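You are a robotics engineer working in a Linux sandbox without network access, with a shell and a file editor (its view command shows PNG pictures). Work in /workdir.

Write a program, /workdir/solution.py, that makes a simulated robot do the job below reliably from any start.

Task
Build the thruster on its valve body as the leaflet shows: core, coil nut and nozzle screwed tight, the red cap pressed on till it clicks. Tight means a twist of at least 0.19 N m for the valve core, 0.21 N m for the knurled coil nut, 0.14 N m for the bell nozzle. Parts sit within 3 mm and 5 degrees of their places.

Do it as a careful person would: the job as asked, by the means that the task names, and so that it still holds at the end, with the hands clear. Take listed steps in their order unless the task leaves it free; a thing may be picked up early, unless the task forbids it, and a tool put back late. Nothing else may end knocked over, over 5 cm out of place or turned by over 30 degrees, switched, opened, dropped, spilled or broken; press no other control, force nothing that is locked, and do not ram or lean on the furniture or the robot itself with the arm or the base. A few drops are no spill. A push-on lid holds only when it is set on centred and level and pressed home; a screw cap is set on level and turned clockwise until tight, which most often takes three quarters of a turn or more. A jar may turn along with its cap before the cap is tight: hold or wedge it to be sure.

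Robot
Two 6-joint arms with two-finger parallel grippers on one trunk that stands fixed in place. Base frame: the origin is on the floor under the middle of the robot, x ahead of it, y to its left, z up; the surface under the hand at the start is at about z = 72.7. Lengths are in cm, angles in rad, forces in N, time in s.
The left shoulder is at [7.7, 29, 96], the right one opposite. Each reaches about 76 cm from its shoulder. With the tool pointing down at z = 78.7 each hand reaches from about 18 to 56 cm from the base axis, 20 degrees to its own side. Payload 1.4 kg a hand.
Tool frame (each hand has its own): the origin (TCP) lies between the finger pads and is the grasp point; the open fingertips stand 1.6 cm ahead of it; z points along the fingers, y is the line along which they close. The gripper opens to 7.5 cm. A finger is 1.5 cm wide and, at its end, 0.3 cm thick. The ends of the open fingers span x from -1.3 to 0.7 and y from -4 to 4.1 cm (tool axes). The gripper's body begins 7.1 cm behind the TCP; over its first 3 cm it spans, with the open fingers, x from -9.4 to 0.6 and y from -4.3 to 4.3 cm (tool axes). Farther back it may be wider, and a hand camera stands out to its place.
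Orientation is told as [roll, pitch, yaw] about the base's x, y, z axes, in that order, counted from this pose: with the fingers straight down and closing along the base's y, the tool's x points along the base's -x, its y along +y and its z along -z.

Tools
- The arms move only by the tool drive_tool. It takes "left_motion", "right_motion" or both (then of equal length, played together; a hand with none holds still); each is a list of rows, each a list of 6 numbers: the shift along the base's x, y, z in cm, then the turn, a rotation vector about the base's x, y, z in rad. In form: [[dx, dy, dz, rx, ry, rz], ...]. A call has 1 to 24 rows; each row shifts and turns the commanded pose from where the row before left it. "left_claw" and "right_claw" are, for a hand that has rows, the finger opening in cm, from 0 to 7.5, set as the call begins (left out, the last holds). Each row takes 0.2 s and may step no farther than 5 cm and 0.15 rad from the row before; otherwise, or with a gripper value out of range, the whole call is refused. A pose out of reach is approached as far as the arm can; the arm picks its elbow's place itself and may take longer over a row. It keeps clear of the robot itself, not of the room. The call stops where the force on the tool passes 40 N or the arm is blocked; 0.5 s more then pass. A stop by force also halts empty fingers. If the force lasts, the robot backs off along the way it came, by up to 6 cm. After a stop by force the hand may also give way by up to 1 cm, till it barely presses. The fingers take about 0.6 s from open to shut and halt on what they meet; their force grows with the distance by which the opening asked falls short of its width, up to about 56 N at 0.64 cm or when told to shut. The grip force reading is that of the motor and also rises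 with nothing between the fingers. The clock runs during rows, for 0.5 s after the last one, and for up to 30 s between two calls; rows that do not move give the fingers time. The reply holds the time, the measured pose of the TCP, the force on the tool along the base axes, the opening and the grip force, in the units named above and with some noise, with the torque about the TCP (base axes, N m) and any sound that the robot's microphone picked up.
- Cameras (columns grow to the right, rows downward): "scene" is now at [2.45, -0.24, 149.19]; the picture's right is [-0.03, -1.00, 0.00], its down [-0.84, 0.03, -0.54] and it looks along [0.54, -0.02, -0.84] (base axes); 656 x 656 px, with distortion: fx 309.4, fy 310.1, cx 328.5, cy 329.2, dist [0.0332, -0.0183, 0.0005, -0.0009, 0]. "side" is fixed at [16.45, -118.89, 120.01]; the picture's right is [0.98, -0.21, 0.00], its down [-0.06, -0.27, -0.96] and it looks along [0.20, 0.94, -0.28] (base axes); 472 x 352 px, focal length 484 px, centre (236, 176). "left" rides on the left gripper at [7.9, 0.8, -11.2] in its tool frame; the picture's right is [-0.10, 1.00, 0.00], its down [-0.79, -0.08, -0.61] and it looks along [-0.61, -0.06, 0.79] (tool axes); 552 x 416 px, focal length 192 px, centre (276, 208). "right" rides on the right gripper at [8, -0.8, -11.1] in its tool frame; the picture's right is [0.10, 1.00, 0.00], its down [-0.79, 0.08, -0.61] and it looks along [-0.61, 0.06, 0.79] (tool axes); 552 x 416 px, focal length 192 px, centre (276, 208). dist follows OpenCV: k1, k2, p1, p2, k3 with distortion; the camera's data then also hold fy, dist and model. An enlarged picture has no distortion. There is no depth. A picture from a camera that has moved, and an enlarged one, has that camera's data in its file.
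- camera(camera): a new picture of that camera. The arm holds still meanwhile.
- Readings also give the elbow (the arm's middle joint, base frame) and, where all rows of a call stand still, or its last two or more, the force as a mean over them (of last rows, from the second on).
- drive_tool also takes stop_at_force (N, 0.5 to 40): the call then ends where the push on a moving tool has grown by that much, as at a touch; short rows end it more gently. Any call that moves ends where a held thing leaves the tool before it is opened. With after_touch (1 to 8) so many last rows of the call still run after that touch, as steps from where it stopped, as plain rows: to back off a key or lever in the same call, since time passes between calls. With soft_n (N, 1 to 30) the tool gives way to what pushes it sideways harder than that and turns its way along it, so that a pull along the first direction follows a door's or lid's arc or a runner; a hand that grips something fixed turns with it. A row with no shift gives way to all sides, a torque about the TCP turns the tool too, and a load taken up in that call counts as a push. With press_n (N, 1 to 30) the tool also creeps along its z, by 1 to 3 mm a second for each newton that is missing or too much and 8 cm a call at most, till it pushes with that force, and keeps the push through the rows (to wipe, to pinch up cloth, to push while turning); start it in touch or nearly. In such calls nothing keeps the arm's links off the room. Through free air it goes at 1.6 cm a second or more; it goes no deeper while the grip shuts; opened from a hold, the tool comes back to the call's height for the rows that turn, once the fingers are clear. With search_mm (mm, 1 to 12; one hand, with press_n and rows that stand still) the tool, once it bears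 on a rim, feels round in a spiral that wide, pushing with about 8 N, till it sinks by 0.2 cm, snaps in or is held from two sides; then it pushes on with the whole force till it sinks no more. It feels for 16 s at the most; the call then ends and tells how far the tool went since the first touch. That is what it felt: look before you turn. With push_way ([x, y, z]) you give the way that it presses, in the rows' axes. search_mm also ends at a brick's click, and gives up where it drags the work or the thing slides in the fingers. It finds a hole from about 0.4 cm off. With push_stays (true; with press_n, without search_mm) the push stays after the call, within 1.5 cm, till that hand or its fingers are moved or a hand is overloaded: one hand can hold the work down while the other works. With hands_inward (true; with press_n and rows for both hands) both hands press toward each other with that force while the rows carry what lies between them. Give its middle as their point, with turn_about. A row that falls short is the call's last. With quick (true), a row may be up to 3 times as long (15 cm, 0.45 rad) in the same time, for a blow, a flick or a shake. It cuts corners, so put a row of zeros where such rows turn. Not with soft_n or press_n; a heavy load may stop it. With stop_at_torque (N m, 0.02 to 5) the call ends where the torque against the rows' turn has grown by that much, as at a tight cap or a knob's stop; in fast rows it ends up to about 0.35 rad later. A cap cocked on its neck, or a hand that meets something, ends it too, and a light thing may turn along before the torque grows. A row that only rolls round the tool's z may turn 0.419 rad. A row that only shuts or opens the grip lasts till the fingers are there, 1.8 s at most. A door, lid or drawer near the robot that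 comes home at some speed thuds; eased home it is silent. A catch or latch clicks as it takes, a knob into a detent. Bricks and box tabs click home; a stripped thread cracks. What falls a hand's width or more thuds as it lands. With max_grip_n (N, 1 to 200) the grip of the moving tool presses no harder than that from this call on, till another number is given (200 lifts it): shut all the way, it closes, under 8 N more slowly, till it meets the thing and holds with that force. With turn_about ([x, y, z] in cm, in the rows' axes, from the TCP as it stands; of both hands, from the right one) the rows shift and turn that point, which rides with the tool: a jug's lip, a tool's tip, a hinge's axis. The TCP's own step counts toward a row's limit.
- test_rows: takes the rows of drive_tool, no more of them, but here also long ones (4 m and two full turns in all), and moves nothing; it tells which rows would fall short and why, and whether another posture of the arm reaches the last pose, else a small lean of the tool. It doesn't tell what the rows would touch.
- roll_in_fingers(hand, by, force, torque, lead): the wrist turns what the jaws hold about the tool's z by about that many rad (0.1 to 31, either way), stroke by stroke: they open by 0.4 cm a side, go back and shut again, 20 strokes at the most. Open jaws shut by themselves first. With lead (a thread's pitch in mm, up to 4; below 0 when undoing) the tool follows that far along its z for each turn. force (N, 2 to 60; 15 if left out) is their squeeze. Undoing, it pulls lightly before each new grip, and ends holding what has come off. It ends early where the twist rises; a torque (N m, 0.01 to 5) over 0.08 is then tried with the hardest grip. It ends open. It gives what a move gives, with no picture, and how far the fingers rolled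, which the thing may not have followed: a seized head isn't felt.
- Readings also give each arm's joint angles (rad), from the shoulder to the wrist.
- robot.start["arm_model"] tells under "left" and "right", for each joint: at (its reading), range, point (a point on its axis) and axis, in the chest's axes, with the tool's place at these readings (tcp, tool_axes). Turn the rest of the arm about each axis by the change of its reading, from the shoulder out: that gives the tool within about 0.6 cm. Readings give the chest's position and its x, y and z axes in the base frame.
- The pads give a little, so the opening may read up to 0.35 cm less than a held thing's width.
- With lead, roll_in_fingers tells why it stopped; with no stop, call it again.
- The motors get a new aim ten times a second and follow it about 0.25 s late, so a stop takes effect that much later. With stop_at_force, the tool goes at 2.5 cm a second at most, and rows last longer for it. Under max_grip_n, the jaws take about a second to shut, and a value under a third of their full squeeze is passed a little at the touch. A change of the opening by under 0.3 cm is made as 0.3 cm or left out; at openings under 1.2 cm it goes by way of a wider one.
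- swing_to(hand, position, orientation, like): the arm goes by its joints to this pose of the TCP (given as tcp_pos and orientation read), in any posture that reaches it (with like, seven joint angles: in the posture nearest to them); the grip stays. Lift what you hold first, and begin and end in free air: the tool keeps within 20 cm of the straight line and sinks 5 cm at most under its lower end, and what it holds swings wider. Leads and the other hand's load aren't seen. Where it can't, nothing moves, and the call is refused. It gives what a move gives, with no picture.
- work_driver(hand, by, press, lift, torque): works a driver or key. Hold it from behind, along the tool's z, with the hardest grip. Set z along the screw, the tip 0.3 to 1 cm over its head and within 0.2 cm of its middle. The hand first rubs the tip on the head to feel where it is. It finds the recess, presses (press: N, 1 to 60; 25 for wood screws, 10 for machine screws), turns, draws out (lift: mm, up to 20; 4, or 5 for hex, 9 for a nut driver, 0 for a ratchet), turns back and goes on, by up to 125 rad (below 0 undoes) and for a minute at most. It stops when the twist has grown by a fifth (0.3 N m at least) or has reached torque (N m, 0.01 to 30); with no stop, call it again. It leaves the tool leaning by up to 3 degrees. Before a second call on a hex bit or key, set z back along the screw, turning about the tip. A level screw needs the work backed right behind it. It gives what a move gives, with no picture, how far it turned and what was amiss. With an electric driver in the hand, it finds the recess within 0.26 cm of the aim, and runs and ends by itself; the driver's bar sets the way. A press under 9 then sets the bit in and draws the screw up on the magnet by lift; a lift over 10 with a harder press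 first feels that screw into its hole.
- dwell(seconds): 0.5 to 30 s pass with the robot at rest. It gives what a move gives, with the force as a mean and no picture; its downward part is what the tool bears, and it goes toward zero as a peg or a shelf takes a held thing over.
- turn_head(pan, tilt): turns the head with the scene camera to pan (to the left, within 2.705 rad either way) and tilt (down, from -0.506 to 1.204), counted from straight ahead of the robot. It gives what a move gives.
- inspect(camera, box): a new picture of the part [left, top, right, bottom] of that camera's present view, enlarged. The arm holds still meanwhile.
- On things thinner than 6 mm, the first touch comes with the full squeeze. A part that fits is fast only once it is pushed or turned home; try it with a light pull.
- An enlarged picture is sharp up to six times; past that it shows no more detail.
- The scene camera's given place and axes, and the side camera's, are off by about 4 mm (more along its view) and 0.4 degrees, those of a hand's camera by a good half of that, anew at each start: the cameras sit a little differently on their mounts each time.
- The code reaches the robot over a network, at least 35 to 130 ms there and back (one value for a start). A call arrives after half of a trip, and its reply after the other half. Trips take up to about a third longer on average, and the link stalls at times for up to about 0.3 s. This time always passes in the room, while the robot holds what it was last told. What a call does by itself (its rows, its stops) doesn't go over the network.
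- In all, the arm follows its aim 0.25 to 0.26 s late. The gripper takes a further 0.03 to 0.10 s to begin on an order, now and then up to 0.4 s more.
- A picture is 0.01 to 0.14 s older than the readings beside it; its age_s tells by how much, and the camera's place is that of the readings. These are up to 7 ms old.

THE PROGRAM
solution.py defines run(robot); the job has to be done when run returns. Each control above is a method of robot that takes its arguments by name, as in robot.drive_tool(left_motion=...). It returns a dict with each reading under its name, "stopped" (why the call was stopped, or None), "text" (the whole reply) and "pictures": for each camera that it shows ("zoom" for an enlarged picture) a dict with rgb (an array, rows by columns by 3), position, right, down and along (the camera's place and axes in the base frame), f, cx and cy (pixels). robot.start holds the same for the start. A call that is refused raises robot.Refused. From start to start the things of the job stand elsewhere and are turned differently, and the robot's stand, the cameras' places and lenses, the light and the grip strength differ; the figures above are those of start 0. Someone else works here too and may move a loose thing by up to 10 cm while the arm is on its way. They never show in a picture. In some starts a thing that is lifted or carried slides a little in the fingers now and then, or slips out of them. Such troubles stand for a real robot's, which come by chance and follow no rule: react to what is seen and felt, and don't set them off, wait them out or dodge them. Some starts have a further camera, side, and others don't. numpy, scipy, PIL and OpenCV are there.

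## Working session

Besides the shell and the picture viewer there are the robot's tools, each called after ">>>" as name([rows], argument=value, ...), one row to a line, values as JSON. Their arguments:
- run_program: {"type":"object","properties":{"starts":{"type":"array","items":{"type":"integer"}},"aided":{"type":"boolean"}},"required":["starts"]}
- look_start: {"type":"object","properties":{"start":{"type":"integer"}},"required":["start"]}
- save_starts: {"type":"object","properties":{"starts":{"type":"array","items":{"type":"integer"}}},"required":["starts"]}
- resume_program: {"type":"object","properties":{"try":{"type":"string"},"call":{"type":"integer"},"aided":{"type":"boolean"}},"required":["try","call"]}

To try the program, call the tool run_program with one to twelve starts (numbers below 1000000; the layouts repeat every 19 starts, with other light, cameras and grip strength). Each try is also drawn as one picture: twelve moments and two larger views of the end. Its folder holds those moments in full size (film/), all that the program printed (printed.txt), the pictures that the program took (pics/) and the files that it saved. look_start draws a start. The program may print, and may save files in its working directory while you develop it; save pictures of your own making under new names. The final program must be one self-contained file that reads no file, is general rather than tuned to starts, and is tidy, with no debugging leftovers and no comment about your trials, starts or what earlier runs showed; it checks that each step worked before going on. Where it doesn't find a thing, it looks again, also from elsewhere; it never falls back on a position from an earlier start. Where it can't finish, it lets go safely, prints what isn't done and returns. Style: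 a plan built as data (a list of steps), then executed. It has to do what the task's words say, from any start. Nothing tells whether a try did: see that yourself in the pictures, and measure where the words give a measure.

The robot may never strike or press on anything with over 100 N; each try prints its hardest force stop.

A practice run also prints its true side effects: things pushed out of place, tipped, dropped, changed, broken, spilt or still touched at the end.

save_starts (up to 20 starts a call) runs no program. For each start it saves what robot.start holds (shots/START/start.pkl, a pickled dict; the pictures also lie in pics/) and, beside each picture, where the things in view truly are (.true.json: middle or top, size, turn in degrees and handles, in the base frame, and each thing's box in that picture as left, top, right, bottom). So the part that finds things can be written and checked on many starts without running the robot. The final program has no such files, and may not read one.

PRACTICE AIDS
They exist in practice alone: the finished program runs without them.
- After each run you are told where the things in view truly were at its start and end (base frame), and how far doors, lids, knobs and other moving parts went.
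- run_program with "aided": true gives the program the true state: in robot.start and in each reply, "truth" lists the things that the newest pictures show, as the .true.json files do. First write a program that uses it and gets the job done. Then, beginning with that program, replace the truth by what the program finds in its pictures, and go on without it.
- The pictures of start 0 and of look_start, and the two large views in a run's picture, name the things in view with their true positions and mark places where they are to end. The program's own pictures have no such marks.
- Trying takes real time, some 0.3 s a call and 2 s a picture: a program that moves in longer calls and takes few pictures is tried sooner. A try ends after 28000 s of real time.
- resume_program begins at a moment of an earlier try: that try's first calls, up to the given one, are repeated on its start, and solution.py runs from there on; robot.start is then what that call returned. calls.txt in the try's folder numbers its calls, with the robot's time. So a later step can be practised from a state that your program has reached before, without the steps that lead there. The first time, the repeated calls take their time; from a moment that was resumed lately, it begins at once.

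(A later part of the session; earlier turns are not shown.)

```bash
cd /workdir && cat src/p1_geometry.py src/p2_vision.py
```

```text
"""Builds the cold gas thruster on its valve body, step by step as the leaflet shows.

Lengths are in cm, angles in rad. A pose is a 4 x 4 matrix. A part's own frame has its
origin in the middle of its foot and z along its axis, pointing up once it is mounted.
"""
import itertools
from contextlib import suppress
from dataclasses import dataclass, replace
from functools import partial
from typing import Callable

import cv2
import numpy as np
from scipy.linalg import block_diag
from scipy.optimize import least_squares
from scipy.spatial.transform import Rotation

DEG = np.pi / 180
X, Y, Z = np.eye(3)


class Trouble(Exception):
    """A step did not work out."""


# ------------------------------------------------------------------ geometry

def rot(vector):
    return cv2.Rodrigues(np.asarray(vector, float))[0]


def rotvec(matrix):
    return Rotation.from_matrix(matrix).as_rotvec()


def unit(vector):
    return vector / np.linalg.norm(vector, axis=-1, keepdims=True)


def pose(axes=np.eye(3), place=(0, 0, 0)):
    result = np.eye(4)
    result[:3, :3], result[:3, 3] = axes, place
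    return result


def inverse(a):
    return pose(a[:3, :3].T, -a[:3, :3].T @ a[:3, 3])


def apply(a, points):
    return np.asarray(points, float) @ a[:3, :3].T + a[:3, 3]


def shifted(a, by):
    return pose(a[:3, :3], a[:3, 3] + by)


def raised(a, height):
    """A pose shifted along its own z."""
    return a @ pose(place=height * Z)


def turned(a, vector, about):
    turn = rot(vector)
    return pose(turn @ a[:3, :3], about + turn @ (a[:3, 3] - about))


def between(a, b, share):
    turn = rotvec(b[:3, :3] @ a[:3, :3].T)
    return pose(rot(share * turn) @ a[:3, :3], a[:3, 3] + share * (b[:3, 3] - a[:3, 3]))


def turn_onto(a, b):
    """The shortest rotation vector that takes direction a to direction b."""
    axis = np.cross(a, b)
    size = np.linalg.norm(axis)
    return axis / max(size, 1e-12) * np.arctan2(size, a @ b)


def heading(vector):
    return np.arctan2(vector[1], vector[0])


# ------------------------------------------------------------------ kinematics

FINGERS_DOWN = np.diag([-1.0, 1.0, -1.0])
SHOULDER_OUT, UPPER_ARM, FOREARM, FOREARM_KINK, WRIST_LINK = 2.0, 26.4, 25.224, 0.2402, 7.4
WRIST_TO_TCP = np.array([4.4, 0.0, 16.63])
JOINT_LOW = np.array([-2.5, -1.536, 0.6, -1.536, -1.536, -2.059])
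JOINT_HIGH = np.array([2.5, 2.059, 3.054, 1.536, 1.536, 2.059])


def attitude(azimuth, lean):
    """Tool axes with the fingers closing level and leaning from straight down to an azimuth."""
    return rot(azimuth * Z) @ rot(-lean * Y) @ FINGERS_DOWN


def forward(joints):
    """The tool's pose, counted from the arm's first axis at the shoulder's height."""
    swing, shoulder, elbow, pitch, sway, roll = joints
    fore, hand = shoulder + elbow - FOREARM_KINK, shoulder + elbow + pitch - np.pi
    out = SHOULDER_OUT + UPPER_ARM * np.sin(shoulder) + FOREARM * np.sin(fore) - WRIST_LINK * np.sin(hand)
    up = UPPER_ARM * np.cos(shoulder) + FOREARM * np.cos(fore) - WRIST_LINK * np.cos(hand)
    axes = rot(swing * Z) @ rot(hand * Y) @ rot(sway * X) @ rot(roll * Z) @ FINGERS_DOWN
    return pose(axes, np.array([out * np.cos(swing), out * np.sin(swing), up]) + axes @ WRIST_TO_TCP)


def backward(poses):
    """Joint angles for one pose or an array of poses; too far away, the elbow is straight."""
    axes = poses[..., :3, :3]
    wrist = poses[..., :3, 3] - axes @ WRIST_TO_TCP
    swing = np.arctan2(wrist[..., 1], wrist[..., 0])
    cos, sin = np.cos(swing)[..., None], np.sin(swing)[..., None]
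    m = axes @ FINGERS_DOWN
    radial, sideways = cos * m[..., 0, :] + sin * m[..., 1, :], cos * m[..., 1, :] - sin * m[..., 0, :]
    hand = np.arctan2(radial[..., 2], m[..., 2, 2])
    sway = -np.arcsin(np.clip(sideways[..., 2], -1, 1))
    roll = np.arctan2(sideways[..., 0], sideways[..., 1])
    out = np.hypot(wrist[..., 0], wrist[..., 1]) + WRIST_LINK * np.sin(hand) - SHOULDER_OUT
    up = wrist[..., 2] + WRIST_LINK * np.cos(hand)
    bend = np.arccos(np.clip((out ** 2 + up ** 2 - UPPER_ARM ** 2 - FOREARM ** 2) / (2 * UPPER_ARM * FOREARM), -1, 1))
    shoulder = np.arctan2(out, up) - np.arctan2(FOREARM * np.sin(bend), UPPER_ARM + FOREARM * np.cos(bend))
    elbow = bend + FOREARM_KINK
    return np.stack([swing, shoulder, elbow, hand + np.pi - shoulder - elbow, sway, roll], -1)


def twist(a, b):
    """Shift and turn that take pose a to pose b."""
    return np.r_[b[:3, 3] - a[:3, 3], rotvec(b[:3, :3] @ a[:3, :3].T)]


def jacobian(joints):
    here = forward(joints)
    return np.array([twist(here, forward(joints + step)) for step in 1e-4 * np.eye(6)]).T / 1e-4


# ------------------------------------------------------------------ shapes

SIGHT_STEPS = np.r_[np.arange(0.06, 1.0, 0.08), np.arange(1.0, 4.0, 0.15), np.arange(4.0, 14.0, 0.35)]


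def sight_lines(points, eye):
    return points[:, None] + SIGHT_STEPS[:, None] * unit(eye - points)[:, None]


class Shape:
    """A thing as a camera sees it: turned solids and blocks, and the rings and lines on them.

    A turned solid is (x, y, outside, inside), each side a list of (radius, z) from the foot up.
    A ring is (x, y, radius, z), a line two points, a block its lowest and its highest corner.
    """

    def __init__(self, solids=(), rings=(), blocks=(), lines=()):
        self.solids = [(x, y, np.array(outside, float), np.array(inside, float).reshape(-1, 2))
                       for x, y, outside, inside in solids]
        self.rings = np.array(rings, float).reshape(-1, 4)
        self.blocks = np.array(blocks, float).reshape(-1, 2, 3)
        self.lines = np.array(lines, float).reshape(-1, 2, 3)
        self.flanks = [(x, y, *a, *b) for x, y, outside, _ in self.solids
                       for a, b in zip(outside, outside[1:]) if b[1] - a[1] > 0.55]

    def carrying(self, other, height):
        solids = [(x, y, outside + (0, height), inside + (0, height)) for x, y, outside, inside in other.solids]
        return Shape(self.solids + solids, np.vstack([self.rings, other.rings + (0, 0, 0, height)]),
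                     self.blocks, self.lines)

    def contains(self, points, slack=0.03):
        hit = np.zeros(points.shape[:-1], bool)
        for x, y, outside, inside in self.solids:
            near = (points[..., 2] > outside[0, 1] + slack) & (points[..., 2] < outside[-1, 1] - slack)
            chosen = points[near]
            radius, z = np.hypot(chosen[:, 0] - x, chosen[:, 1] - y), chosen[:, 2]
            solid = radius < np.interp(z, outside[:, 1], outside[:, 0]) - slack
            if len(inside):
                solid &= radius > np.interp(z, inside[:, 1], inside[:, 0], -1, -1) + slack
            hit[near] |= solid
        for low, high in self.blocks:
            hit |= ((points > low + slack) & (points < high - slack)).all(-1)
        return hit

    def hull(self):
        """Points round each ring."""
        angle = np.linspace(0, 2 * np.pi, 12, endpoint=False)
        return np.vstack([np.c_[x + radius * np.cos(angle), y + radius * np.sin(angle), np.full(12, z)]
                          for x, y, radius, z in self.rings])

    def edges(self, eye):
        """Points on the edges that can be seen from the eye, and the edges' directions there."""
        points, directions, lines = [], [], list(self.lines)
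        for x, y, radius, z in self.rings:
            count = int(10 + 14 * radius)
            angle = heading(eye - (x, y, 0)) + (np.arange(count) + 0.5) * 2 * np.pi / count
            cos, sin = np.cos(angle), np.sin(angle)
            points.append(np.c_[x + radius * cos, y + radius * sin, np.full(count, z)])
            directions.append(np.c_[-sin, cos, np.zeros(count)])
        for x, y, r1, z1, r2, z2 in self.flanks:
            grazing = (r1 + (r2 - r1) / (z2 - z1) * (eye[2] - z1)) / np.hypot(eye[0] - x, eye[1] - y)
            for side in (-1, 1) if abs(grazing) < 0.95 else ():
                angle = heading(eye - (x, y, 0)) + side * np.arccos(grazing)
                lines.append(np.array([(x + r * np.cos(angle), y + r * np.sin(angle), z)
                                       for r, z in ((r1, z1), (r2, z2))]))
        for a, b in lines:
            count = int(min(3 + 3 * np.linalg.norm(b - a), 14))
            points.append(a + (np.arange(1, count + 1) / (count + 1))[:, None] * (b - a))
            directions.append(np.tile(unit(b - a), (count, 1)))
        points, directions = np.vstack(points), np.vstack(directions)
        seen = ~self.contains(sight_lines(points, eye)).any(1)
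        return points[seen], directions[seen]


def turned_shape(outside, inside, rings):
    return Shape([(0, 0, outside, inside)], [(0, 0, radius, z) for radius, z in rings])


def valve_body():
    def rim(x, y, z):
        corners = [(-x, -y, z), (x, -y, z), (x, y, z), (-x, y, z)]
        return list(zip(corners, corners[1:] + corners[:1]))

    signs = list(itertools.product((-1, 1), repeat=2))
    screws = [(3.6 * a, 5.1 * b) for a, b in signs]
    boss = (0, 0, [(1.41, 3.2), (1.41, 4.45), (1.345, 4.55)], [(1.05, 3.3), (1.05, 4.47), (1.11, 4.55)])
    return Shape(solids=[boss] + [(x, y, [(0.39, 0.9), (0.39, 1.4)], []) for x, y in screws],
                 rings=[(0, 0, 1.345, 4.55), (0, 0, 1.11, 4.55)]
                 + [(x, y, radius, 1.4) for x, y in screws for radius in (0.195, 0.385)],
                 blocks=[((-4.42, -5.92, 0), (4.42, 5.92, 0.96)), ((-2.14, -2.14, 0), (2.14, 2.14, 3.26))],
                 lines=rim(4.42, 5.92, 0.96) + rim(2.14, 2.14, 3.26)
                 + [((2.14 * a, 2.14 * b, 1.0), (2.14 * a, 2.14 * b, 3.2)) for a, b in signs])


def finger_outline(gap):
    pad = [(0.45, 0, 1.57), (-0.53, 0, 1.57), (-0.78, 0, 1.34), (-1.75, 0, 0.25), (-2.84, 0, -1.46)]
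    back = [(0.55, 0.08, 1.5), (0.55, 0.18, 1.58), (0.55, 0.28, 1.51), (0.55, 0.49, 0.29), (0.55, 0.76, -1.22)]
    chains = [(np.array(chain) + gap / 2 * Y) * (1, side, 1) for chain in (pad, back) for side in (-1, 1)]
    return Shape(lines=[line for chain in chains for line in zip(chain, chain[1:])])


BODY, BOSS_TOP = valve_body(), 4.55
LEAFLET_CORNERS = np.array([(0, -21, 0.2), (0, 21, 0.2), (15.2, 21, 26.4), (15.2, -21, 26.4)])
LEAFLET = Shape(lines=[(a + (b - a) * share, a + (b - a) * (share + 0.5)) for share in (0, 0.5)
                       for a, b in zip(LEAFLET_CORNERS, np.roll(LEAFLET_CORNERS, 1, 0))])
FILTER_SHAPE = turned_shape([(0.88, 0), (1.0, 0.12), (1.0, 2.48), (0.88, 2.6)], [],
                      [(0.88, 0), (1.0, 0.12), (1.0, 2.48), (0.88, 2.6)])
CORE_SHAPE = turned_shape([(2.0, 0), (2.1, 0.1), (2.14, 0.35), (2.14, 2.47), (2.1, 2.48), (2.1, 3.2), (2.0, 3.3),
                           (0.8, 3.301), (0.8, 6.2), (0.58, 6.35), (0.58, 7.83), (0.38, 7.98), (0.38, 9.0), (0.3, 9.1)],
                          [(1.6, 0), (1.47, 0.15), (1.47, 2.6)],
                          [(2.0, 0), (1.47, 0.15), (2.14, 0.35), (2.14, 2.47), (2.1, 2.7), (2.1, 3.2), (0.8, 6.2),
                           (0.58, 7.83), (0.3, 9.1)])
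COIL_SHAPE = turned_shape([(1.95, 0), (2.0, 0.05), (2.0, 2.75), (1.95, 2.8)],
                    [(0.99, 0), (0.85, 0.15), (0.85, 2.65), (0.99, 2.8)],
                    [(2.0, 0.05), (0.99, 0), (1.95, 2.8), (0.99, 2.8), (0.85, 2.65)])
SHIELD_SHAPE = turned_shape([(2.4, 0), (2.4, 1.85), (2.36, 1.9)], [(2.06, 0), (2.06, 1.5), (0.86, 1.501), (0.86, 1.9)],
                      [(2.4, 0), (2.06, 0), (2.36, 1.9), (0.87, 1.9)])
NUT_SHAPE = turned_shape([(1.1, 0), (1.1, 0.2), (1.47, 0.201), (1.53, 0.34), (1.53, 1.21), (1.435, 1.36)],
                         [(0.625, 0), (0.625, 1.31), (0.675, 1.36)],
                         [(1.1, 0.02), (1.485, 0.27), (1.435, 1.36), (0.675, 1.36), (0.625, 1.31)])
NOZZLE_SHAPE = turned_shape([(1.15, 0), (1.23, 0.08), (1.23, 1.36), (0.53, 1.93), (1.35, 3.5), (1.86, 4.6),
                       (1.9, 4.61), (1.9, 5.42), (1.82, 5.5)], [(0.3, 2.2), (1.68, 5.5)],
                      [(1.23, 0.08), (0.45, 0), (1.23, 1.36), (1.9, 4.6), (1.9, 5.42), (1.68, 5.5)])
CAP_SHAPE = turned_shape([(2.25, 0), (2.3, 0.05), (2.3, 1.5), (2.18, 1.62)], [(1.95, 0), (1.95, 1.1)],
                   [(2.3, 0.05), (1.95, 0), (2.3, 1.5), (2.18, 1.62)])


# ------------------------------------------------------------------ pictures

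EDGE_BINS = 8


@dataclass
class Match:
    """Where a shape stands, and how much of its outline the picture bears out."""
    pose: np.ndarray
    quality: float


@dataclass
class Leeway:
    """How far a shape may be off a guess: within a plane and across it, tilted against it and turned in it."""
    normal: np.ndarray
    sideways: float
    across: float
    tilt: float
    turn: float

    def firmness(self):
        along = np.outer(self.normal, self.normal)
        flat = np.eye(3) - along
        return block_diag(flat / self.sideways ** 2 + along / self.across ** 2,
                          flat / self.tilt ** 2 + along / self.turn ** 2)


class Picture:
    def __init__(self, shot, where=None):
        self.rgb, self.focal = np.asarray(shot["rgb"], np.uint8), shot["f"]
        self.centre = np.array([shot["cx"], shot["cy"]], float)
        self.size = np.array(self.rgb.shape[1::-1])
        axes = np.array([shot["right"], shot["down"], shot["along"]]).T
        self.pose = pose(Rotation.from_matrix(axes).as_matrix(), shot["position"]) if where is None else where
        self.soft = cv2.GaussianBlur(self.rgb.astype(np.float32), (0, 0), 0.8)
        self.grain = 1.5 + 1.5 * np.median(np.linalg.norm(np.diff(self.soft[::4], axis=1), axis=2))
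        self.edge_maps = {}

    def pixels(self, points):
        return points[..., :2] / np.maximum(points[..., 2:], 0.1) * self.focal + self.centre

    def rays(self, pixels):
        return np.concatenate([(pixels - self.centre) / self.focal, np.ones_like(pixels[..., :1])], -1)

    def outline(self, shape, where, cover=None):
        """A shape's visible edge points in the camera's frame, their pixels and their normals."""
        points, directions = shape.edges(inverse(where)[:3, 3])
        points, directions = apply(where, points), directions @ where[:3, :3].T
        pixels = self.pixels(points)
        along = unit(self.pixels(points + 1e-3 * directions) - pixels + 1e-12)
        keep = ((pixels > 2) & (pixels < self.size - 2)).all(1)
        if cover:
            keep &= ~cover(sight_lines(points, np.zeros(3))).any(1)
        return points[keep], pixels[keep], along[keep, ::-1] * (-1, 1)

    def nearest_edges(self, pixels, normals, spread):
        """For each pixel: the way along its normal to the likeliest edge, and how clear that is."""
        steps = np.arange(-int(2.5 * spread + 2), int(2.5 * spread + 2) + 0.1, 0.5)
        strips = []
        for aside in (-1.5, 0.0, 1.5):
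            at = pixels[:, None] + steps[:, None] * normals[:, None] + aside * (normals[:, ::-1] * (1, -1))[:, None]
            at = (at - 0.5).astype(np.float32)
            strips.append(cv2.remap(self.soft, at[..., 0], at[..., 1], cv2.INTER_LINEAR, None, cv2.BORDER_REPLICATE))
        mean = sum(strips) / 3
        across = np.linalg.norm(mean[:, 2:] - mean[:, :-2], axis=2)
        along = np.linalg.norm(strips[2] - strips[0], axis=2)[:, 2:-2] / 3
        before, peak, after = across[:, :-2], across[:, 1:-1], across[:, 2:]
        crest = (peak > before) & (peak >= after)
        offset = steps[2:-2] + crest * 0.25 * (before - after) / np.minimum(before - 2 * peak + after, -1e-6)
        clear = crest * peak ** 2 / (peak ** 2 + 4 * along ** 2 + self.grain ** 2)
        best = np.arange(len(pixels)), (clear * peak ** 0.3 * np.exp(-0.5 * (offset / spread) ** 2)).argmax(1)
        return offset[best], clear[best]

    def edge_map(self, shrink):
        """How clearly an edge of each direction runs near each pixel of the shrunk picture."""
        if shrink not in self.edge_maps:
            small = cv2.resize(self.soft, None, fx=1 / shrink, fy=1 / shrink, interpolation=cv2.INTER_AREA)
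            du, dv = (cv2.Sobel(small, cv2.CV_32F, *order) / 8 for order in ((1, 0), (0, 1)))
            uu, uv, vv = (du * du).sum(2), (du * dv).sum(2), (dv * dv).sum(2)
            energy = uu + vv
            clear = energy / (energy + 2 * self.grain ** 2 + 0.5 * cv2.blur(energy, (7, 7)))
            maps = []
            for angle in np.arange(EDGE_BINS) * np.pi / EDGE_BINS:
                cos, sin = float(np.cos(angle)), float(np.sin(angle))
                share = (cos * cos * uu + 2 * cos * sin * uv + sin * sin * vv) / (energy + 1e-6)
                maps.append(cv2.GaussianBlur(cv2.dilate(clear * share ** 4, np.ones((3, 3))), (0, 0), 0.7))
            self.edge_maps[shrink] = np.pad(maps, ((0, 0), (0, 200 // shrink), (0, 200 // shrink)))
        return self.edge_maps[shrink]

    def slide(self, shape, where, leeway, cover=None):
        """Slides the outline within the leeway's plane to where it meets the most edges."""
        points, pixels, normals = self.outline(shape, where, cover)
        if len(points) < 20:
            return Match(where, 0.0)
        shrink = int(np.clip(pixels.std(0).max() / 14, 1, 4))
        maps = self.edge_map(shrink)
        count = int(leeway.sideways * self.focal / points[:, 2].mean() / shrink / 1.3) + 1
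        steps = np.linspace(-leeway.sideways, leeway.sideways, 2 * count + 1)
        shifts = np.dstack(np.meshgrid(steps, steps)).reshape(-1, 2) @ np.linalg.svd(leeway.normal[None])[2][1:]
        moves = np.round((self.pixels(points.mean(0) + shifts) - self.pixels(points.mean(0))) / shrink).astype(int)
        bins = np.round(np.arctan2(normals[:, 1], normals[:, 0]) * EDGE_BINS / np.pi).astype(int) % EDGE_BINS
        cells = np.ravel_multi_index((bins, *(pixels[:, ::-1] / shrink).astype(int).T), maps.shape, "clip")
        score = maps.take(cells + (moves @ (1, maps.shape[2]))[:, None], mode="clip").mean(1)
        return Match(shifted(where, shifts[score.argmax()]), float(score.max()))

    def fit(self, shape, where, leeway, cover=None, spreads=(4, 3, 3, 2, 1.5, 1, 1, 1)):
        """Draws the outline onto the picture's edges, in all six ways that the leeway allows."""
        start, firmness = where, leeway.firmness()
        for spread in spreads:
            points, pixels, normals = self.outline(shape, where, cover)
            if len(points) < 20:
                return Match(where, 0.0)
            offset, clear = self.nearest_edges(pixels, normals, spread)
            middle = points.mean(0)
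            slope = np.c_[normals, -(normals * (pixels - self.centre)).sum(1) / self.focal] * self.focal / points[:, 2:]
            slopes = np.c_[slope, np.cross(points - middle, slope)]
            home = np.r_[apply(start @ inverse(where), middle) - middle, rotvec(start[:3, :3] @ where[:3, :3].T)]
            step = np.zeros(6)
            for _ in range(4):
                weight = clear / (1 + ((slopes @ step - offset) / (0.6 * spread)) ** 2) / (1.5 * spread) ** 2
                step = np.linalg.solve(slopes.T @ (weight[:, None] * slopes) + firmness,
                                       slopes.T @ (weight * offset) + firmness @ home)
            where = shifted(turned(where, step[3:], middle), step[:3])
        return Match(where, float(np.mean(clear * np.exp(-0.5 * (slopes @ step - offset) ** 2))))

    def locate(self, shape, guesses, leeway, cover=None, tries=3):
        """The best match near any of the guesses. Poses, leeway and cover are in the base frame."""
        back = inverse(self.pose)
        leeway = replace(leeway, normal=back[:3, :3] @ leeway.normal)
        hides = cover and (lambda points: cover(apply(self.pose, points)))
        slid = sorted((self.slide(shape, back @ guess, leeway, hides) for guess in guesses), key=lambda m: -m.quality)
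        best = max((self.fit(shape, match.pose, leeway, hides) for match in slid[:tries]), key=lambda m: m.quality)
        return Match(self.pose @ best.pose, best.quality)

    def refine(self, shape, match, leeway, cover=None):
        """Tries the match nearer and farther too: only its size tells how far away a thing is."""
        sight = unit(match.pose[:3, 3] - self.pose[:3, 3])
        guesses = [shifted(match.pose, depth * sight) for depth in (-0.6, -0.3, 0, 0.3, 0.6)]
        return self.locate(shape, guesses, replace(leeway, normal=sight, sideways=0.12, across=0.4), cover, len(guesses))

    def region(self, points):
        """The pixels within the hull of points in the base frame."""
        mask = np.zeros(self.rgb.shape[:2], np.uint8)
        corners = np.clip(self.pixels(apply(inverse(self.pose), points)), -3000, 3000).astype(np.int32)
        return cv2.fillConvexPoly(mask, cv2.convexHull(corners), 1).astype(bool)

    def at_height(self, pixels, height):
        rays = self.rays(np.asarray(pixels, float)) @ self.pose[:3, :3].T
        return self.pose[:3, 3] + rays * (height - self.pose[2, 3]) / rays[..., 2:]


class Camera:
    """Takes enlarged pictures of chosen places."""

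    def __init__(self, robot, name):
        self.robot, self.name, self.whole = robot, name, Picture(robot.start["pictures"][name])

    def picture(self, points, rim, where=None):
        """A picture of the points and of rim cm round them. A camera that moves is told where it is."""
        view = self.whole
        seen = apply(inverse(view.pose if where is None else where), points).reshape(-1, 3)
        depth = np.maximum(seen[:, 2:], 3.0)
        low, high = ((seen[:, :2] - rim) / depth).min(0), ((seen[:, :2] + rim) / depth).max(0)
        size = view.size * np.clip(((high - low) * view.focal / view.size).max(), 1 / 6, 1)
        corner = np.clip((low + high) / 2 * view.focal + view.centre - size / 2, 0, view.size - size)
        reply = self.robot.inspect(camera=self.name, box=np.round(np.r_[corner, corner + size]).astype(int).tolist())
        return Picture(reply["pictures"]["zoom"], where)
```

```bash
cd /workdir && cat src/p3_arm.py src/p4_bench.py
```

```text
# ------------------------------------------------------------------ arms

GEAR_PLAY = np.array([1.3, 1.0, 0.7, 0.7, 2.3, 1.4]) * 1e-3
FRICTION_LAG = np.array([10.0, 29.0, 18.0, 28.0, 25.0, 19.0]) * 1e-3
LAG_NOISE = np.array([1.8, 2.5, 3.0, 3.0, 2.5, 2.2]) * 1e-3
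STIFFNESS = np.array([80.0, 80.0, 80.0, 10.0, 10.0, 10.0]) * 100
ERROR_SIZES = np.r_[np.array([1.2, 1.0, 1.2, 3.0, 3.0, 3.0]) * DEG, [0.7] * 3, [0.3 * DEG] * 3]
LAG_PER_BURDEN, SAG_PER_BURDEN = 1.5e-3, 0.7e-3
ROW_LIMIT = np.array([4.8, 0.145])
GRASP_POINT = np.array([0.2, 0.0, 1.3])
OPEN, HARDEST = 7.5, 200


def finger_thickness(z):
    return np.clip(0.78 - 0.3 * z, 0.3, 2.3)


def burden(joints):
    """How much more of the arm's own weight than at a middling reach bears on each joint, in N m."""
    _, shoulder, elbow = joints[:3]
    return np.eye(6)[1] * (8.9 * np.sin(shoulder) + 5.4 * np.sin(shoulder + elbow - FOREARM_KINK) - 9.5)


def stride(a, b):
    step = twist(a, b)
    return np.array([np.linalg.norm(step[:3]), np.linalg.norm(step[3:])])


class Arm:
    """One arm. It makes up for the friction and the play of its joints, and for the errors of its
    readings, which it learns from pictures of the valve body."""

    def __init__(self, robot, side):
        self.robot, self.side, self.sign = robot, side, 1 if side == "left" else -1
        self.base = np.array([6.0, 30.0 * self.sign, 96.0])
        self.errors, self.sightings = np.zeros(12), []
        self.command = self.read_pose(robot.start)
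        self.eye = Camera(robot, side)
        self.lens, self.lens_quality = inverse(self.command) @ self.eye.whole.pose, 0.45
        self.links = backward(shifted(self.command, -self.base))
        self.goal, self.way, self.lag = self.links, np.zeros(6), FRICTION_LAG.copy()
        self.doubt = np.array([np.diag([0.012, 0.2 * lag]) ** 2 for lag in FRICTION_LAG])
        self.claw, self.gap, self.load, self.torque = OPEN, OPEN, 0.0, 0.0
        self.stopped = self.heard = None

    def read_pose(self, reply):
        axes = Rotation.from_euler("xyz", reply[self.side + "_orientation"]).as_matrix() @ FINGERS_DOWN
        return pose(axes, reply[self.side + "_tcp_pos"])

    @property
    def joints(self):
        return self.links + self.errors[:6]

    @property
    def tool(self):
        return self.tool_at(self.joints)

    @property
    def camera(self):
        return self.camera_at(self.links, self.errors)

    @property
    def aim(self):
        return backward(shifted(self.command, -self.base)) + self.errors[:6]

    def tool_at(self, joints):
        return shifted(forward(joints), self.base + self.errors[6:9])

    def joints_for(self, poses):
        poses = np.array(poses)
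        poses[..., :3, 3] -= self.base + self.errors[6:9]
        return backward(poses)

    def room(self, joints):
        """How far the joints are from their nearest limit."""
        read = joints - self.errors[:6]
        return np.minimum(read - JOINT_LOW, JOINT_HIGH - read).min(-1)

    def camera_at(self, links, errors):
        tool = shifted(forward(links + errors[:6]), self.base + errors[6:9])
        return tool @ turned(self.lens, errors[9:], GRASP_POINT)

    def see_fingers(self):
        """Finds out where the camera truly sits on the hand, from where it sees the open fingers."""
        tool, outline = self.tool, finger_outline(self.gap)
        picture = self.look(apply(tool, outline.lines), 1.0)
        sight = unit(apply(tool, GRASP_POINT) - picture.pose[:3, 3])
        match = picture.locate(outline, [shifted(tool, depth * sight) for depth in np.linspace(-1.2, 1.2, 9)],
                               Leeway(sight, 0.6, 0.5, 0.1 * DEG, 0.3 * DEG), tries=5)
        note('fingers', self.side, match.quality, tool[:3, :3].T @ twist(tool, match.pose)[:3], show=(picture, outline, match.pose))
        if match.quality > self.lens_quality:
            self.lens = turned(inverse(match.pose) @ picture.pose, -self.errors[9:], GRASP_POINT)
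            self.lens_quality = match.quality

    def learn(self, place, seen):
        """Takes in that a thing at a known place was seen at this pose in the camera's frame."""
        def misfit(scaled):
            rows = [scaled]
            for links, known, there in self.sightings:
                off = twist(there, inverse(self.camera_at(links, scaled * ERROR_SIZES)) @ known)
                rows.append(off / (0.08, 0.08, 0.12, 0.3 * DEG, 0.3 * DEG, 0.3 * DEG))
            return np.concatenate(rows)

        self.sightings.append((self.links, place, seen))
        self.errors = least_squares(misfit, self.errors / ERROR_SIZES, loss="soft_l1", f_scale=3.0).x * ERROR_SIZES

    def look(self, points, rim):
        """An enlarged picture of these points and of rim cm round them."""
        return self.eye.picture(points, rim, self.camera)

    # -------------------------------------------------------------- motion

    def drive(self, aims, **options):
        """Sends the aims for the joints, one or more rows for each, and reads where the arm has got to."""
        rows, last = [], self.command
        for aim in np.clip(np.array(aims) - self.errors[:6], JOINT_LOW + 0.005, JOINT_HIGH - 0.005):
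            target = shifted(forward(aim), self.base)
            count = int((stride(last, target) / ROW_LIMIT).max()) + 1
            rows += [twist(last, target) / count] * count
            last = target
        for first in range(0, len(rows), 24):
            chunk = rows[first:first + 24]
            reply = self.robot.drive_tool(**{self.side + "_motion": [row.tolist() for row in chunk],
                                             self.side + "_claw": self.claw}, **options)
            for row in chunk:
                self.command = pose(rot(row[3:]) @ self.command[:3, :3], self.command[:3, 3] + row[:3])
            self.take(reply)
            if self.stopped:
                self.command = self.read_pose(reply)
                self.doubt[:, 0, 0] += 0.02 ** 2
                break

    def take(self, reply):
        read = backward(shifted(self.read_pose(reply), -self.base))
        self.links = np.clip(self.links, read - GEAR_PLAY, read + GEAR_PLAY)
        self.gap, self.torque = reply[self.side + "_finger_gap"], reply[self.side + "_torque"][2]
        self.stopped, self.heard = reply["stopped"], str(reply.get("heard"))
        self.reply = reply  # dev

    def bend(self, joints, push=None):
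        """How far the soft joints give under the arm's weight, the hand's load and a push."""
        wrench = np.r_[self.load * Z, 0, 0, 0] + (0 if push is None else push)
        return (jacobian(joints).T @ wrench / STIFFNESS if wrench.any() else 0) - SAG_PER_BURDEN * burden(joints)

    def lag_at(self, joints):
        return self.lag + LAG_PER_BURDEN * burden(joints)

    def follow(self, path, push=None, **options):
        """Goes through a path of joint angles. The aim leads each joint by its friction lag. In touch
        with something, it also leads by what it takes to push with a force and a torque (N, N cm)."""
        free, start = push is None, self.joints
        here = start if free else self.goal
        way = np.clip((self.aim - start - self.bend(start)) / self.lag_at(start), -0.6, 0.6) if free else self.way
        aims, run = [], np.zeros(6)
        for joints in path:
            moves = np.abs(joints - here) > 0.0015
            way = np.where(moves, np.sign(joints - here), way)
            run = np.where(run * way > 0, run, 0) + moves * (joints - here)
            here = np.where(moves, joints, here)
            aims.append(joints + way * self.lag_at(joints) + self.bend(joints, push))
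        self.drive(aims, **options)
        self.goal, self.way = (self.joints, 0 * way) if self.stopped else (path[-1], way)
        self.doubt += np.diag([0.008, 0.003]) ** 2 * np.minimum(np.abs(self.joints - start).max() + 0.02, 1.0)
        if free and not self.stopped:
            self.note_lag(run)

    def note_lag(self, run):
        """After a free move: corrects the lag and the belief about the command, for each joint that ran."""
        aim, unbent = self.aim, self.joints + self.bend(self.joints)
        for index in np.flatnonzero(np.abs(run) > 0.003):
            way = np.sign(run[index])
            slope, noise = np.array([1.0, way]), LAG_NOISE[index] * (1.0 if abs(run[index]) > 0.012 else 1.3)
            surprise = aim[index] - unbent[index] - way * self.lag_at(self.joints)[index]
            self.doubt[index, 0, 0] += 2 * max(abs(surprise) - 2 * noise, 0.0) ** 2
            gain = self.doubt[index] @ slope / (slope @ self.doubt[index] @ slope + noise ** 2)
            self.doubt[index] -= np.outer(gain, slope @ self.doubt[index])
            aim[index] -= gain[0] * surprise
            self.lag[index] += gain[1] * surprise
        self.lag = np.clip(self.lag, 0.5 * FRICTION_LAG, 1.7 * FRICTION_LAG)
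        slack = self.lag_at(self.joints) + 4 * LAG_NOISE
        aim = np.clip(aim, unbent - slack, unbent + slack)
        self.command = shifted(forward(aim - self.errors[:6]), self.base)

    @staticmethod
    def paced(path, speed):
        """Times a finely divided path: up to speed cm a row, with a soft start and a slow end."""
        poses = [forward(joints) for joints in path]
        steps = [max((stride(a, b) * (1, 30)).max(), 25 * np.abs(change).max())
                 for a, b, change in zip(poses, poses[1:], np.diff(path, axis=0))]
        along = np.r_[0, np.cumsum(steps)]
        marks = [0.0]
        while marks[-1] < along[-1]:
            left = along[-1] - marks[-1]
            marks.append(marks[-1] + min(speed, 1.2 + marks[-1], 0.25 + 0.45 * left))
        marks = np.array(marks[1:] or [0.0]) * along[-1] / max(marks[-1], 1e-9)
        return np.array([np.interp(marks, along, column) for column in np.transpose(path)]).T

    def line(self, start, end):
        count = int((stride(start, end) / (0.7, 0.03)).max()) + 1
        return self.joints_for([between(start, end, index / count) for index in range(count + 1)])

    def go_straight(self, target, speed=2.0, **options):
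        self.follow(self.paced(self.line(self.tool, target), speed), **options)

    def nudge(self, target, point, within):
        """Takes a point of the tool a small step to its place. A joint that starts to move jumps a little,
        most so when it turns back, so only those joints are used whose step is worth that."""
        weight = 1 / np.r_[within, 1.0 * DEG, 1.0 * DEG, 8 * DEG]
        at = pose(place=point)
        here = self.tool @ at
        off = weight * twist(here, target @ at)
        slopes = weight[:, None] * np.array([twist(here, self.tool_at(self.joints + step) @ at)
                                             for step in 1e-4 * np.eye(6)]).T / 1e-4
        best, least = None, 0.9 * off @ off - 0.5
        for used in itertools.product((False, True), repeat=6):
            part = slopes * used
            step = np.linalg.solve(part.T @ part + 400 * np.eye(6), part.T @ off)
            scatter = LAG_NOISE * np.where(step * self.way > 0, 1.0, 1.5)
            cost = np.sum((part @ step - off) ** 2) + np.sum((part * scatter) ** 2)
            if cost < least:
                best, least = step, cost
        if best is not None:
            self.follow([self.joints + best] * 2)
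        return best is not None

    def settle(self, target, point, within=(0.05, 0.05, 0.15), tries=4):
        for _ in range(tries):
            if not self.nudge(target, point, within):
                return

    def grip(self, opening, force=HARDEST):
        aim = self.aim - self.bend(self.joints)
        self.claw, self.load = opening, 0.0
        self.drive([aim], max_grip_n=force)

    def hides(self, points):
        """Which of the points lie within the hand."""
        x, y, z = np.moveaxis(apply(inverse(self.tool), points), -1, 0)
        depth = np.abs(y) - self.gap / 2
        finger = (z < 1.7) & (x > z - 2.4) & (depth > 0.02) & (depth < finger_thickness(z) + 0.1)
        return (x < 0.7) & (finger | ((z < -5.6) & (x > -9.5) & (np.abs(y) < 4.5)))
# ------------------------------------------------------------------ the parts

TABLE = 72.7


@dataclass(frozen=True, eq=False)
class Part:
    """A part of the thruster.

    rests are the tilts at which it can lie on the table, the likeliest first, and seat is the height of its foot
    over the table once it is mounted. The spot at the height hold on its axis is held at the point pad of the tool,
    whose z makes an angle within leans with that axis. The fingers may be too high or too low by slack.
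    """
    name: str
    shape: Shape
    colour: str
    rests: tuple
    seat: float
    hold: float
    squeeze: float
    weight: float = 0.1
    thread: float = 0.0
    leans: tuple = (20, 60)
    pad: tuple = tuple(GRASP_POINT)
    slack: float = 0.2

    @property
    def profile(self):
        return self.shape.solids[0][2]

    @property
    def height(self):
        return self.profile[-1, 1]

    @property
    def radius(self):
        return self.profile[:, 0].max()

    @property
    def width(self):
        return 2 * self.radius

    @property
    def opening(self):
        return self.width + 1.8

    @property
    def perch(self):
        """The height of its foot where it comes to rest before it is screwed down."""
        return self.seat + self.thread

    def middle(self, where):
        return apply(where, self.hold * Z)

    def hand(self, where, axes):
        """Tool poses with these axes that hold it where it is."""
        poses = np.tile(np.eye(4), axes.shape[:-2] + (1, 1))
        poses[..., :3, :3], poses[..., :3, 3] = axes, self.middle(where) - axes @ self.pad
        return poses

    def resting(self, place, tilt, azimuth=0.0):
        """Its pose on the table with the held spot over a place."""
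        axes = rot(azimuth * Z) @ rot(tilt * DEG * Y)
        lowest = (self.profile[:, 1] * axes[2, 2] - self.profile[:, 0] * abs(axes[2, 0])).min()
        return pose(axes, np.r_[place[:2] - self.hold * axes[:2, 2], TABLE - lowest])

    def balls(self, where):
        """Balls (x, y, z, radius) that about fill it."""
        heights = np.linspace(min(self.radius, self.height / 2), self.height - min(0.8, self.height / 2),
                              int(self.height / 2) + 1)
        radii = [self.profile[np.abs(self.profile[:, 1] - z) < 1.7, 0].max() + 0.2 for z in heights]
        return np.c_[apply(where, heights[:, None] * Z), radii]


FILTER = Part("filter", FILTER_SHAPE, "brown", (0, 90), seat=3.4, hold=2.05, squeeze=20, leans=(20, 55))
CORE = Part("valve core", CORE_SHAPE, "steel", (106, 90, 0), seat=3.4, hold=2.2, squeeze=HARDEST, weight=1.6,
            thread=0.5, leans=(35, 65), pad=(-0.3, 0, 0.9), slack=0.4)
COIL = Part("coil", COIL_SHAPE, "blue", (0, 90), seat=6.72, hold=1.4, squeeze=30, weight=0.5)
SHIELD = Part("shield", SHIELD_SHAPE, "yellow", (0, 180, 90), seat=7.97, hold=1.0, squeeze=20)
NUT = Part("coil nut", NUT_SHAPE, "black", (0, 90), seat=9.88, hold=0.85, squeeze=40, thread=1.0)
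NOZZLE = Part("nozzle", NOZZLE_SHAPE, "steel", (80, 0, 180), seat=11.45, hold=5.0, squeeze=HARDEST, weight=0.4,
              thread=0.3, leans=(30, 60), pad=(-0.25, 0, 0.4), slack=0.4)
CAP = Part("cap", CAP_SHAPE, "red", (0, 180, 90), seat=15.9, hold=1.0, squeeze=35)
PARTS = (CAP, COIL, SHIELD, FILTER, NUT, CORE, NOZZLE)


# ------------------------------------------------------------------ the bench

WORK_AREAS = (((18, 2), (72, 64)), ((18, -50), (72, 12)))


def on_table(x, y, yaw=0.0):
    return pose(rot(yaw * Z), (x, y, TABLE))


def corners(low, high, z=TABLE):
    return np.array([(x, y, z) for x in (low[0], high[0]) for y in (low[1], high[1])])


def tilt_of(where):
    return np.arccos(np.clip(where[2, 2], -1, 1))


class MatView:
    """A picture of the mat from the head, with its pixels sorted by colour."""

    def __init__(self, picture):
        self.picture = picture
        self.scale = 0.8 * picture.focal / (picture.pose[2, 3] - TABLE)
        mat = np.median(picture.soft[picture.region(corners((26, -30), (50, 30)))], axis=0)
        red, green, blue = np.moveaxis((picture.soft + 8) / (mat + 8) * (0.8, 1.0, 1.2), 2, 0)
        light = (red + green + blue) / 3
        even = cv2.morphologyEx(((np.abs(np.log(blue / red / 1.5)) < 0.2) & (light > 0.5)).astype(np.uint8),
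                                cv2.MORPH_OPEN, np.ones((15, 15)))
        _, labels, stats, _ = cv2.connectedComponentsWithStats(even)
        self.mat = labels == 1 + stats[1:, cv2.CC_STAT_AREA].argmax()
        self.free = cv2.fillConvexPoly(np.zeros_like(even), cv2.convexHull(cv2.findNonZero(np.uint8(self.mat))), 1)
        self.free = cv2.dilate(self.free, np.ones((int(4 * self.scale),) * 2)).astype(bool)
        self.rule_out(corners((10, -120), (100, -49)))
        self.tints = {"red": (red > 1.45 * green) & (red > 1.4 * blue),
                      "blue": (blue > 1.45 * green) & (blue > 1.7 * red),
                      "yellow": (green > 1.15 * blue) & (red < 1.6 * green) & (red > 0.85 * green),
                      "brown": (red > 1.1 * green) & (red < 1.8 * green) & (red > 1.3 * blue)}
        plain = ~np.any(list(self.tints.values()), axis=0)
        around = cv2.medianBlur(np.uint8(np.clip(100 * light, 1, 255)), int(4.5 * self.scale) * 2 + 1) / 100
        rough = cv2.morphologyEx(light.astype(np.float32), cv2.MORPH_GRADIENT, np.ones((5, 5))) > 0.25 * around
        self.tints.update(black=plain & (light < 0.62 * around), steel=plain & (rough | (light < 0.6 * around)))

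    def left_edge(self):
        return np.percentile(self.picture.at_height(np.argwhere(self.mat)[::20, ::-1], TABLE)[:, 1], 99.5)

    def rule_out(self, points):
        self.free &= ~self.picture.region(points)

    def spots(self, part):
        """Yields (share, place) wherever the part's colour gathers."""
        tinted = (self.tints[part.colour] & self.free).astype(np.float32)
        share = cv2.GaussianBlur(tinted, (0, 0), 0.6 * part.radius * self.scale)
        for row, column in np.argwhere((share >= cv2.dilate(share, np.ones((25, 25)))) & (share > 0.12)):
            yield share[row, column], self.picture.at_height((column, row), TABLE + 1.5)

    def check(self, part, poses, reach):
        """A match whose quality tells how well both the edges and the colour agree."""
        picture = self.picture
        match = picture.locate(part.shape, poses, Leeway(Z, reach, 0.2, 2 * DEG, 10 * DEG))
        hull = apply(match.pose, part.shape.hull())
        pixels, region = picture.pixels(apply(inverse(picture.pose), hull)), picture.region(hull)
        if (pixels < 0).any() or (pixels > picture.size).any() or self.free[region].mean() < 0.6:
            return Match(match.pose, 0.0)
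        return Match(match.pose, match.quality * min(self.tints[part.colour][region].mean() / 0.25, 1.0))


class Bench:
    """What is known of the bench: the valve body with what is on it, the leaflet and the loose parts."""

    def __init__(self, robot):
        self.eye = Camera(robot, "scene")
        self.body = self.leaflet = self.left_edge = None
        self.mounted, self.loose = {}, {}
        self.scores = {}  # dev

    @property
    def stack(self):
        shape = BODY
        for part, height in self.mounted.items():
            shape = shape.carrying(part.shape, height)
        return shape

    @property
    def top(self):
        return max([BOSS_TOP] + [height + part.height for part, height in self.mounted.items()])

    def find_fixtures(self):
        """Finds the valve body and the leaflet, first roughly and then closely."""
        wide = self.eye.picture(np.vstack([corners((30, -35), (80, 55)), (90, 10, 100)]), 0)
        found = []
        for shape, xs, ys, yaws, step in ((BODY, (36, 72), (-24, 25), (-6, 7), 6),
                                          (LEAFLET, (50, 82), (-12, 43), (-24, 25), 6)):
            guesses = [on_table(x, y, yaw * DEG) for x in range(*xs, step) for y in range(*ys, step)
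                       for yaw in range(*yaws, 4)]
            found.append(wide.locate(shape, guesses, Leeway(Z, step / 2, 0.2, 0.5 * DEG, 3 * DEG), tries=6))
        close = self.eye.picture(found[0].pose[:3, 3] + 2 * Z, 9)
        body = close.locate(BODY, [found[0].pose @ pose(rot(yaw * DEG * Z)) for yaw in range(-3, 4)],
                            Leeway(Z, 1.0, 0.1, 0.2 * DEG, 3 * DEG))
        if body.quality < 0.45 or found[1].quality < 0.3:
            raise Trouble("the valve body or the leaflet is not to be seen")
        self.body, self.leaflet = (on_table(*m.pose[:2, 3], heading(m.pose[:3, 0])) for m in (body, found[1]))
        note('fixtures', body.quality, found[1].quality, self.body[:2, 3])

    def survey(self):
        """Finds the loose parts. Where one was before is tried first, then all spots of its colour."""
        views = [MatView(self.eye.picture(corners(*area), 0)) for area in WORK_AREAS]
        self.left_edge = views[0].left_edge()
        before, self.loose = self.loose, {}
        self.search(views, before)

    def search(self, views, before):
        """Looks for the parts that are not accounted for."""
        block = np.vstack([corners((-2.6, -2.6), (4.5, 2.6), z) for z in (1.0, self.top)])
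        taken = [apply(self.leaflet, LEAFLET_CORNERS * (1, 1.01, 1)), apply(self.body, block)]
        taken += [apply(where, part.shape.hull()) for part, where in self.loose.items()]
        for view, points in itertools.product(views, taken):
            view.rule_out(points)
        for part in PARTS:
            if part in self.mounted or part in self.loose:
                continue
            best = Match(None, 0.0)
            for view, poses, reach in self.guesses(part, views, before.get(part)):
                best = max(best, view.check(part, poses, reach), key=lambda m: m.quality)
                if best.quality > (0.55 if part.colour == "steel" else 0.7):
                    break
            self.scores[part] = best  # dev
            if best.quality > 0.4:
                self.loose[part] = best.pose
                for view in views:
                    view.rule_out(apply(best.pose, part.shape.hull()))

    @staticmethod
    def guesses(part, views, before):
        """Yields (view, poses, reach), the likelier ones first."""
        if before is not None:
            yield from ((view, [before], 0.6) for view in views)
        spots = sorted(((share, view, spot) for view in views for share, spot in view.spots(part)),
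                       key=lambda entry: -entry[0])
        for tilt in part.rests:
            for _, view, spot in spots[:7]:
                yield view, [part.resting(spot, tilt, azimuth * DEG)
                             for azimuth in (range(0, 360, 12) if tilt % 180 else [0])], 1.0 + part.height / 3
```

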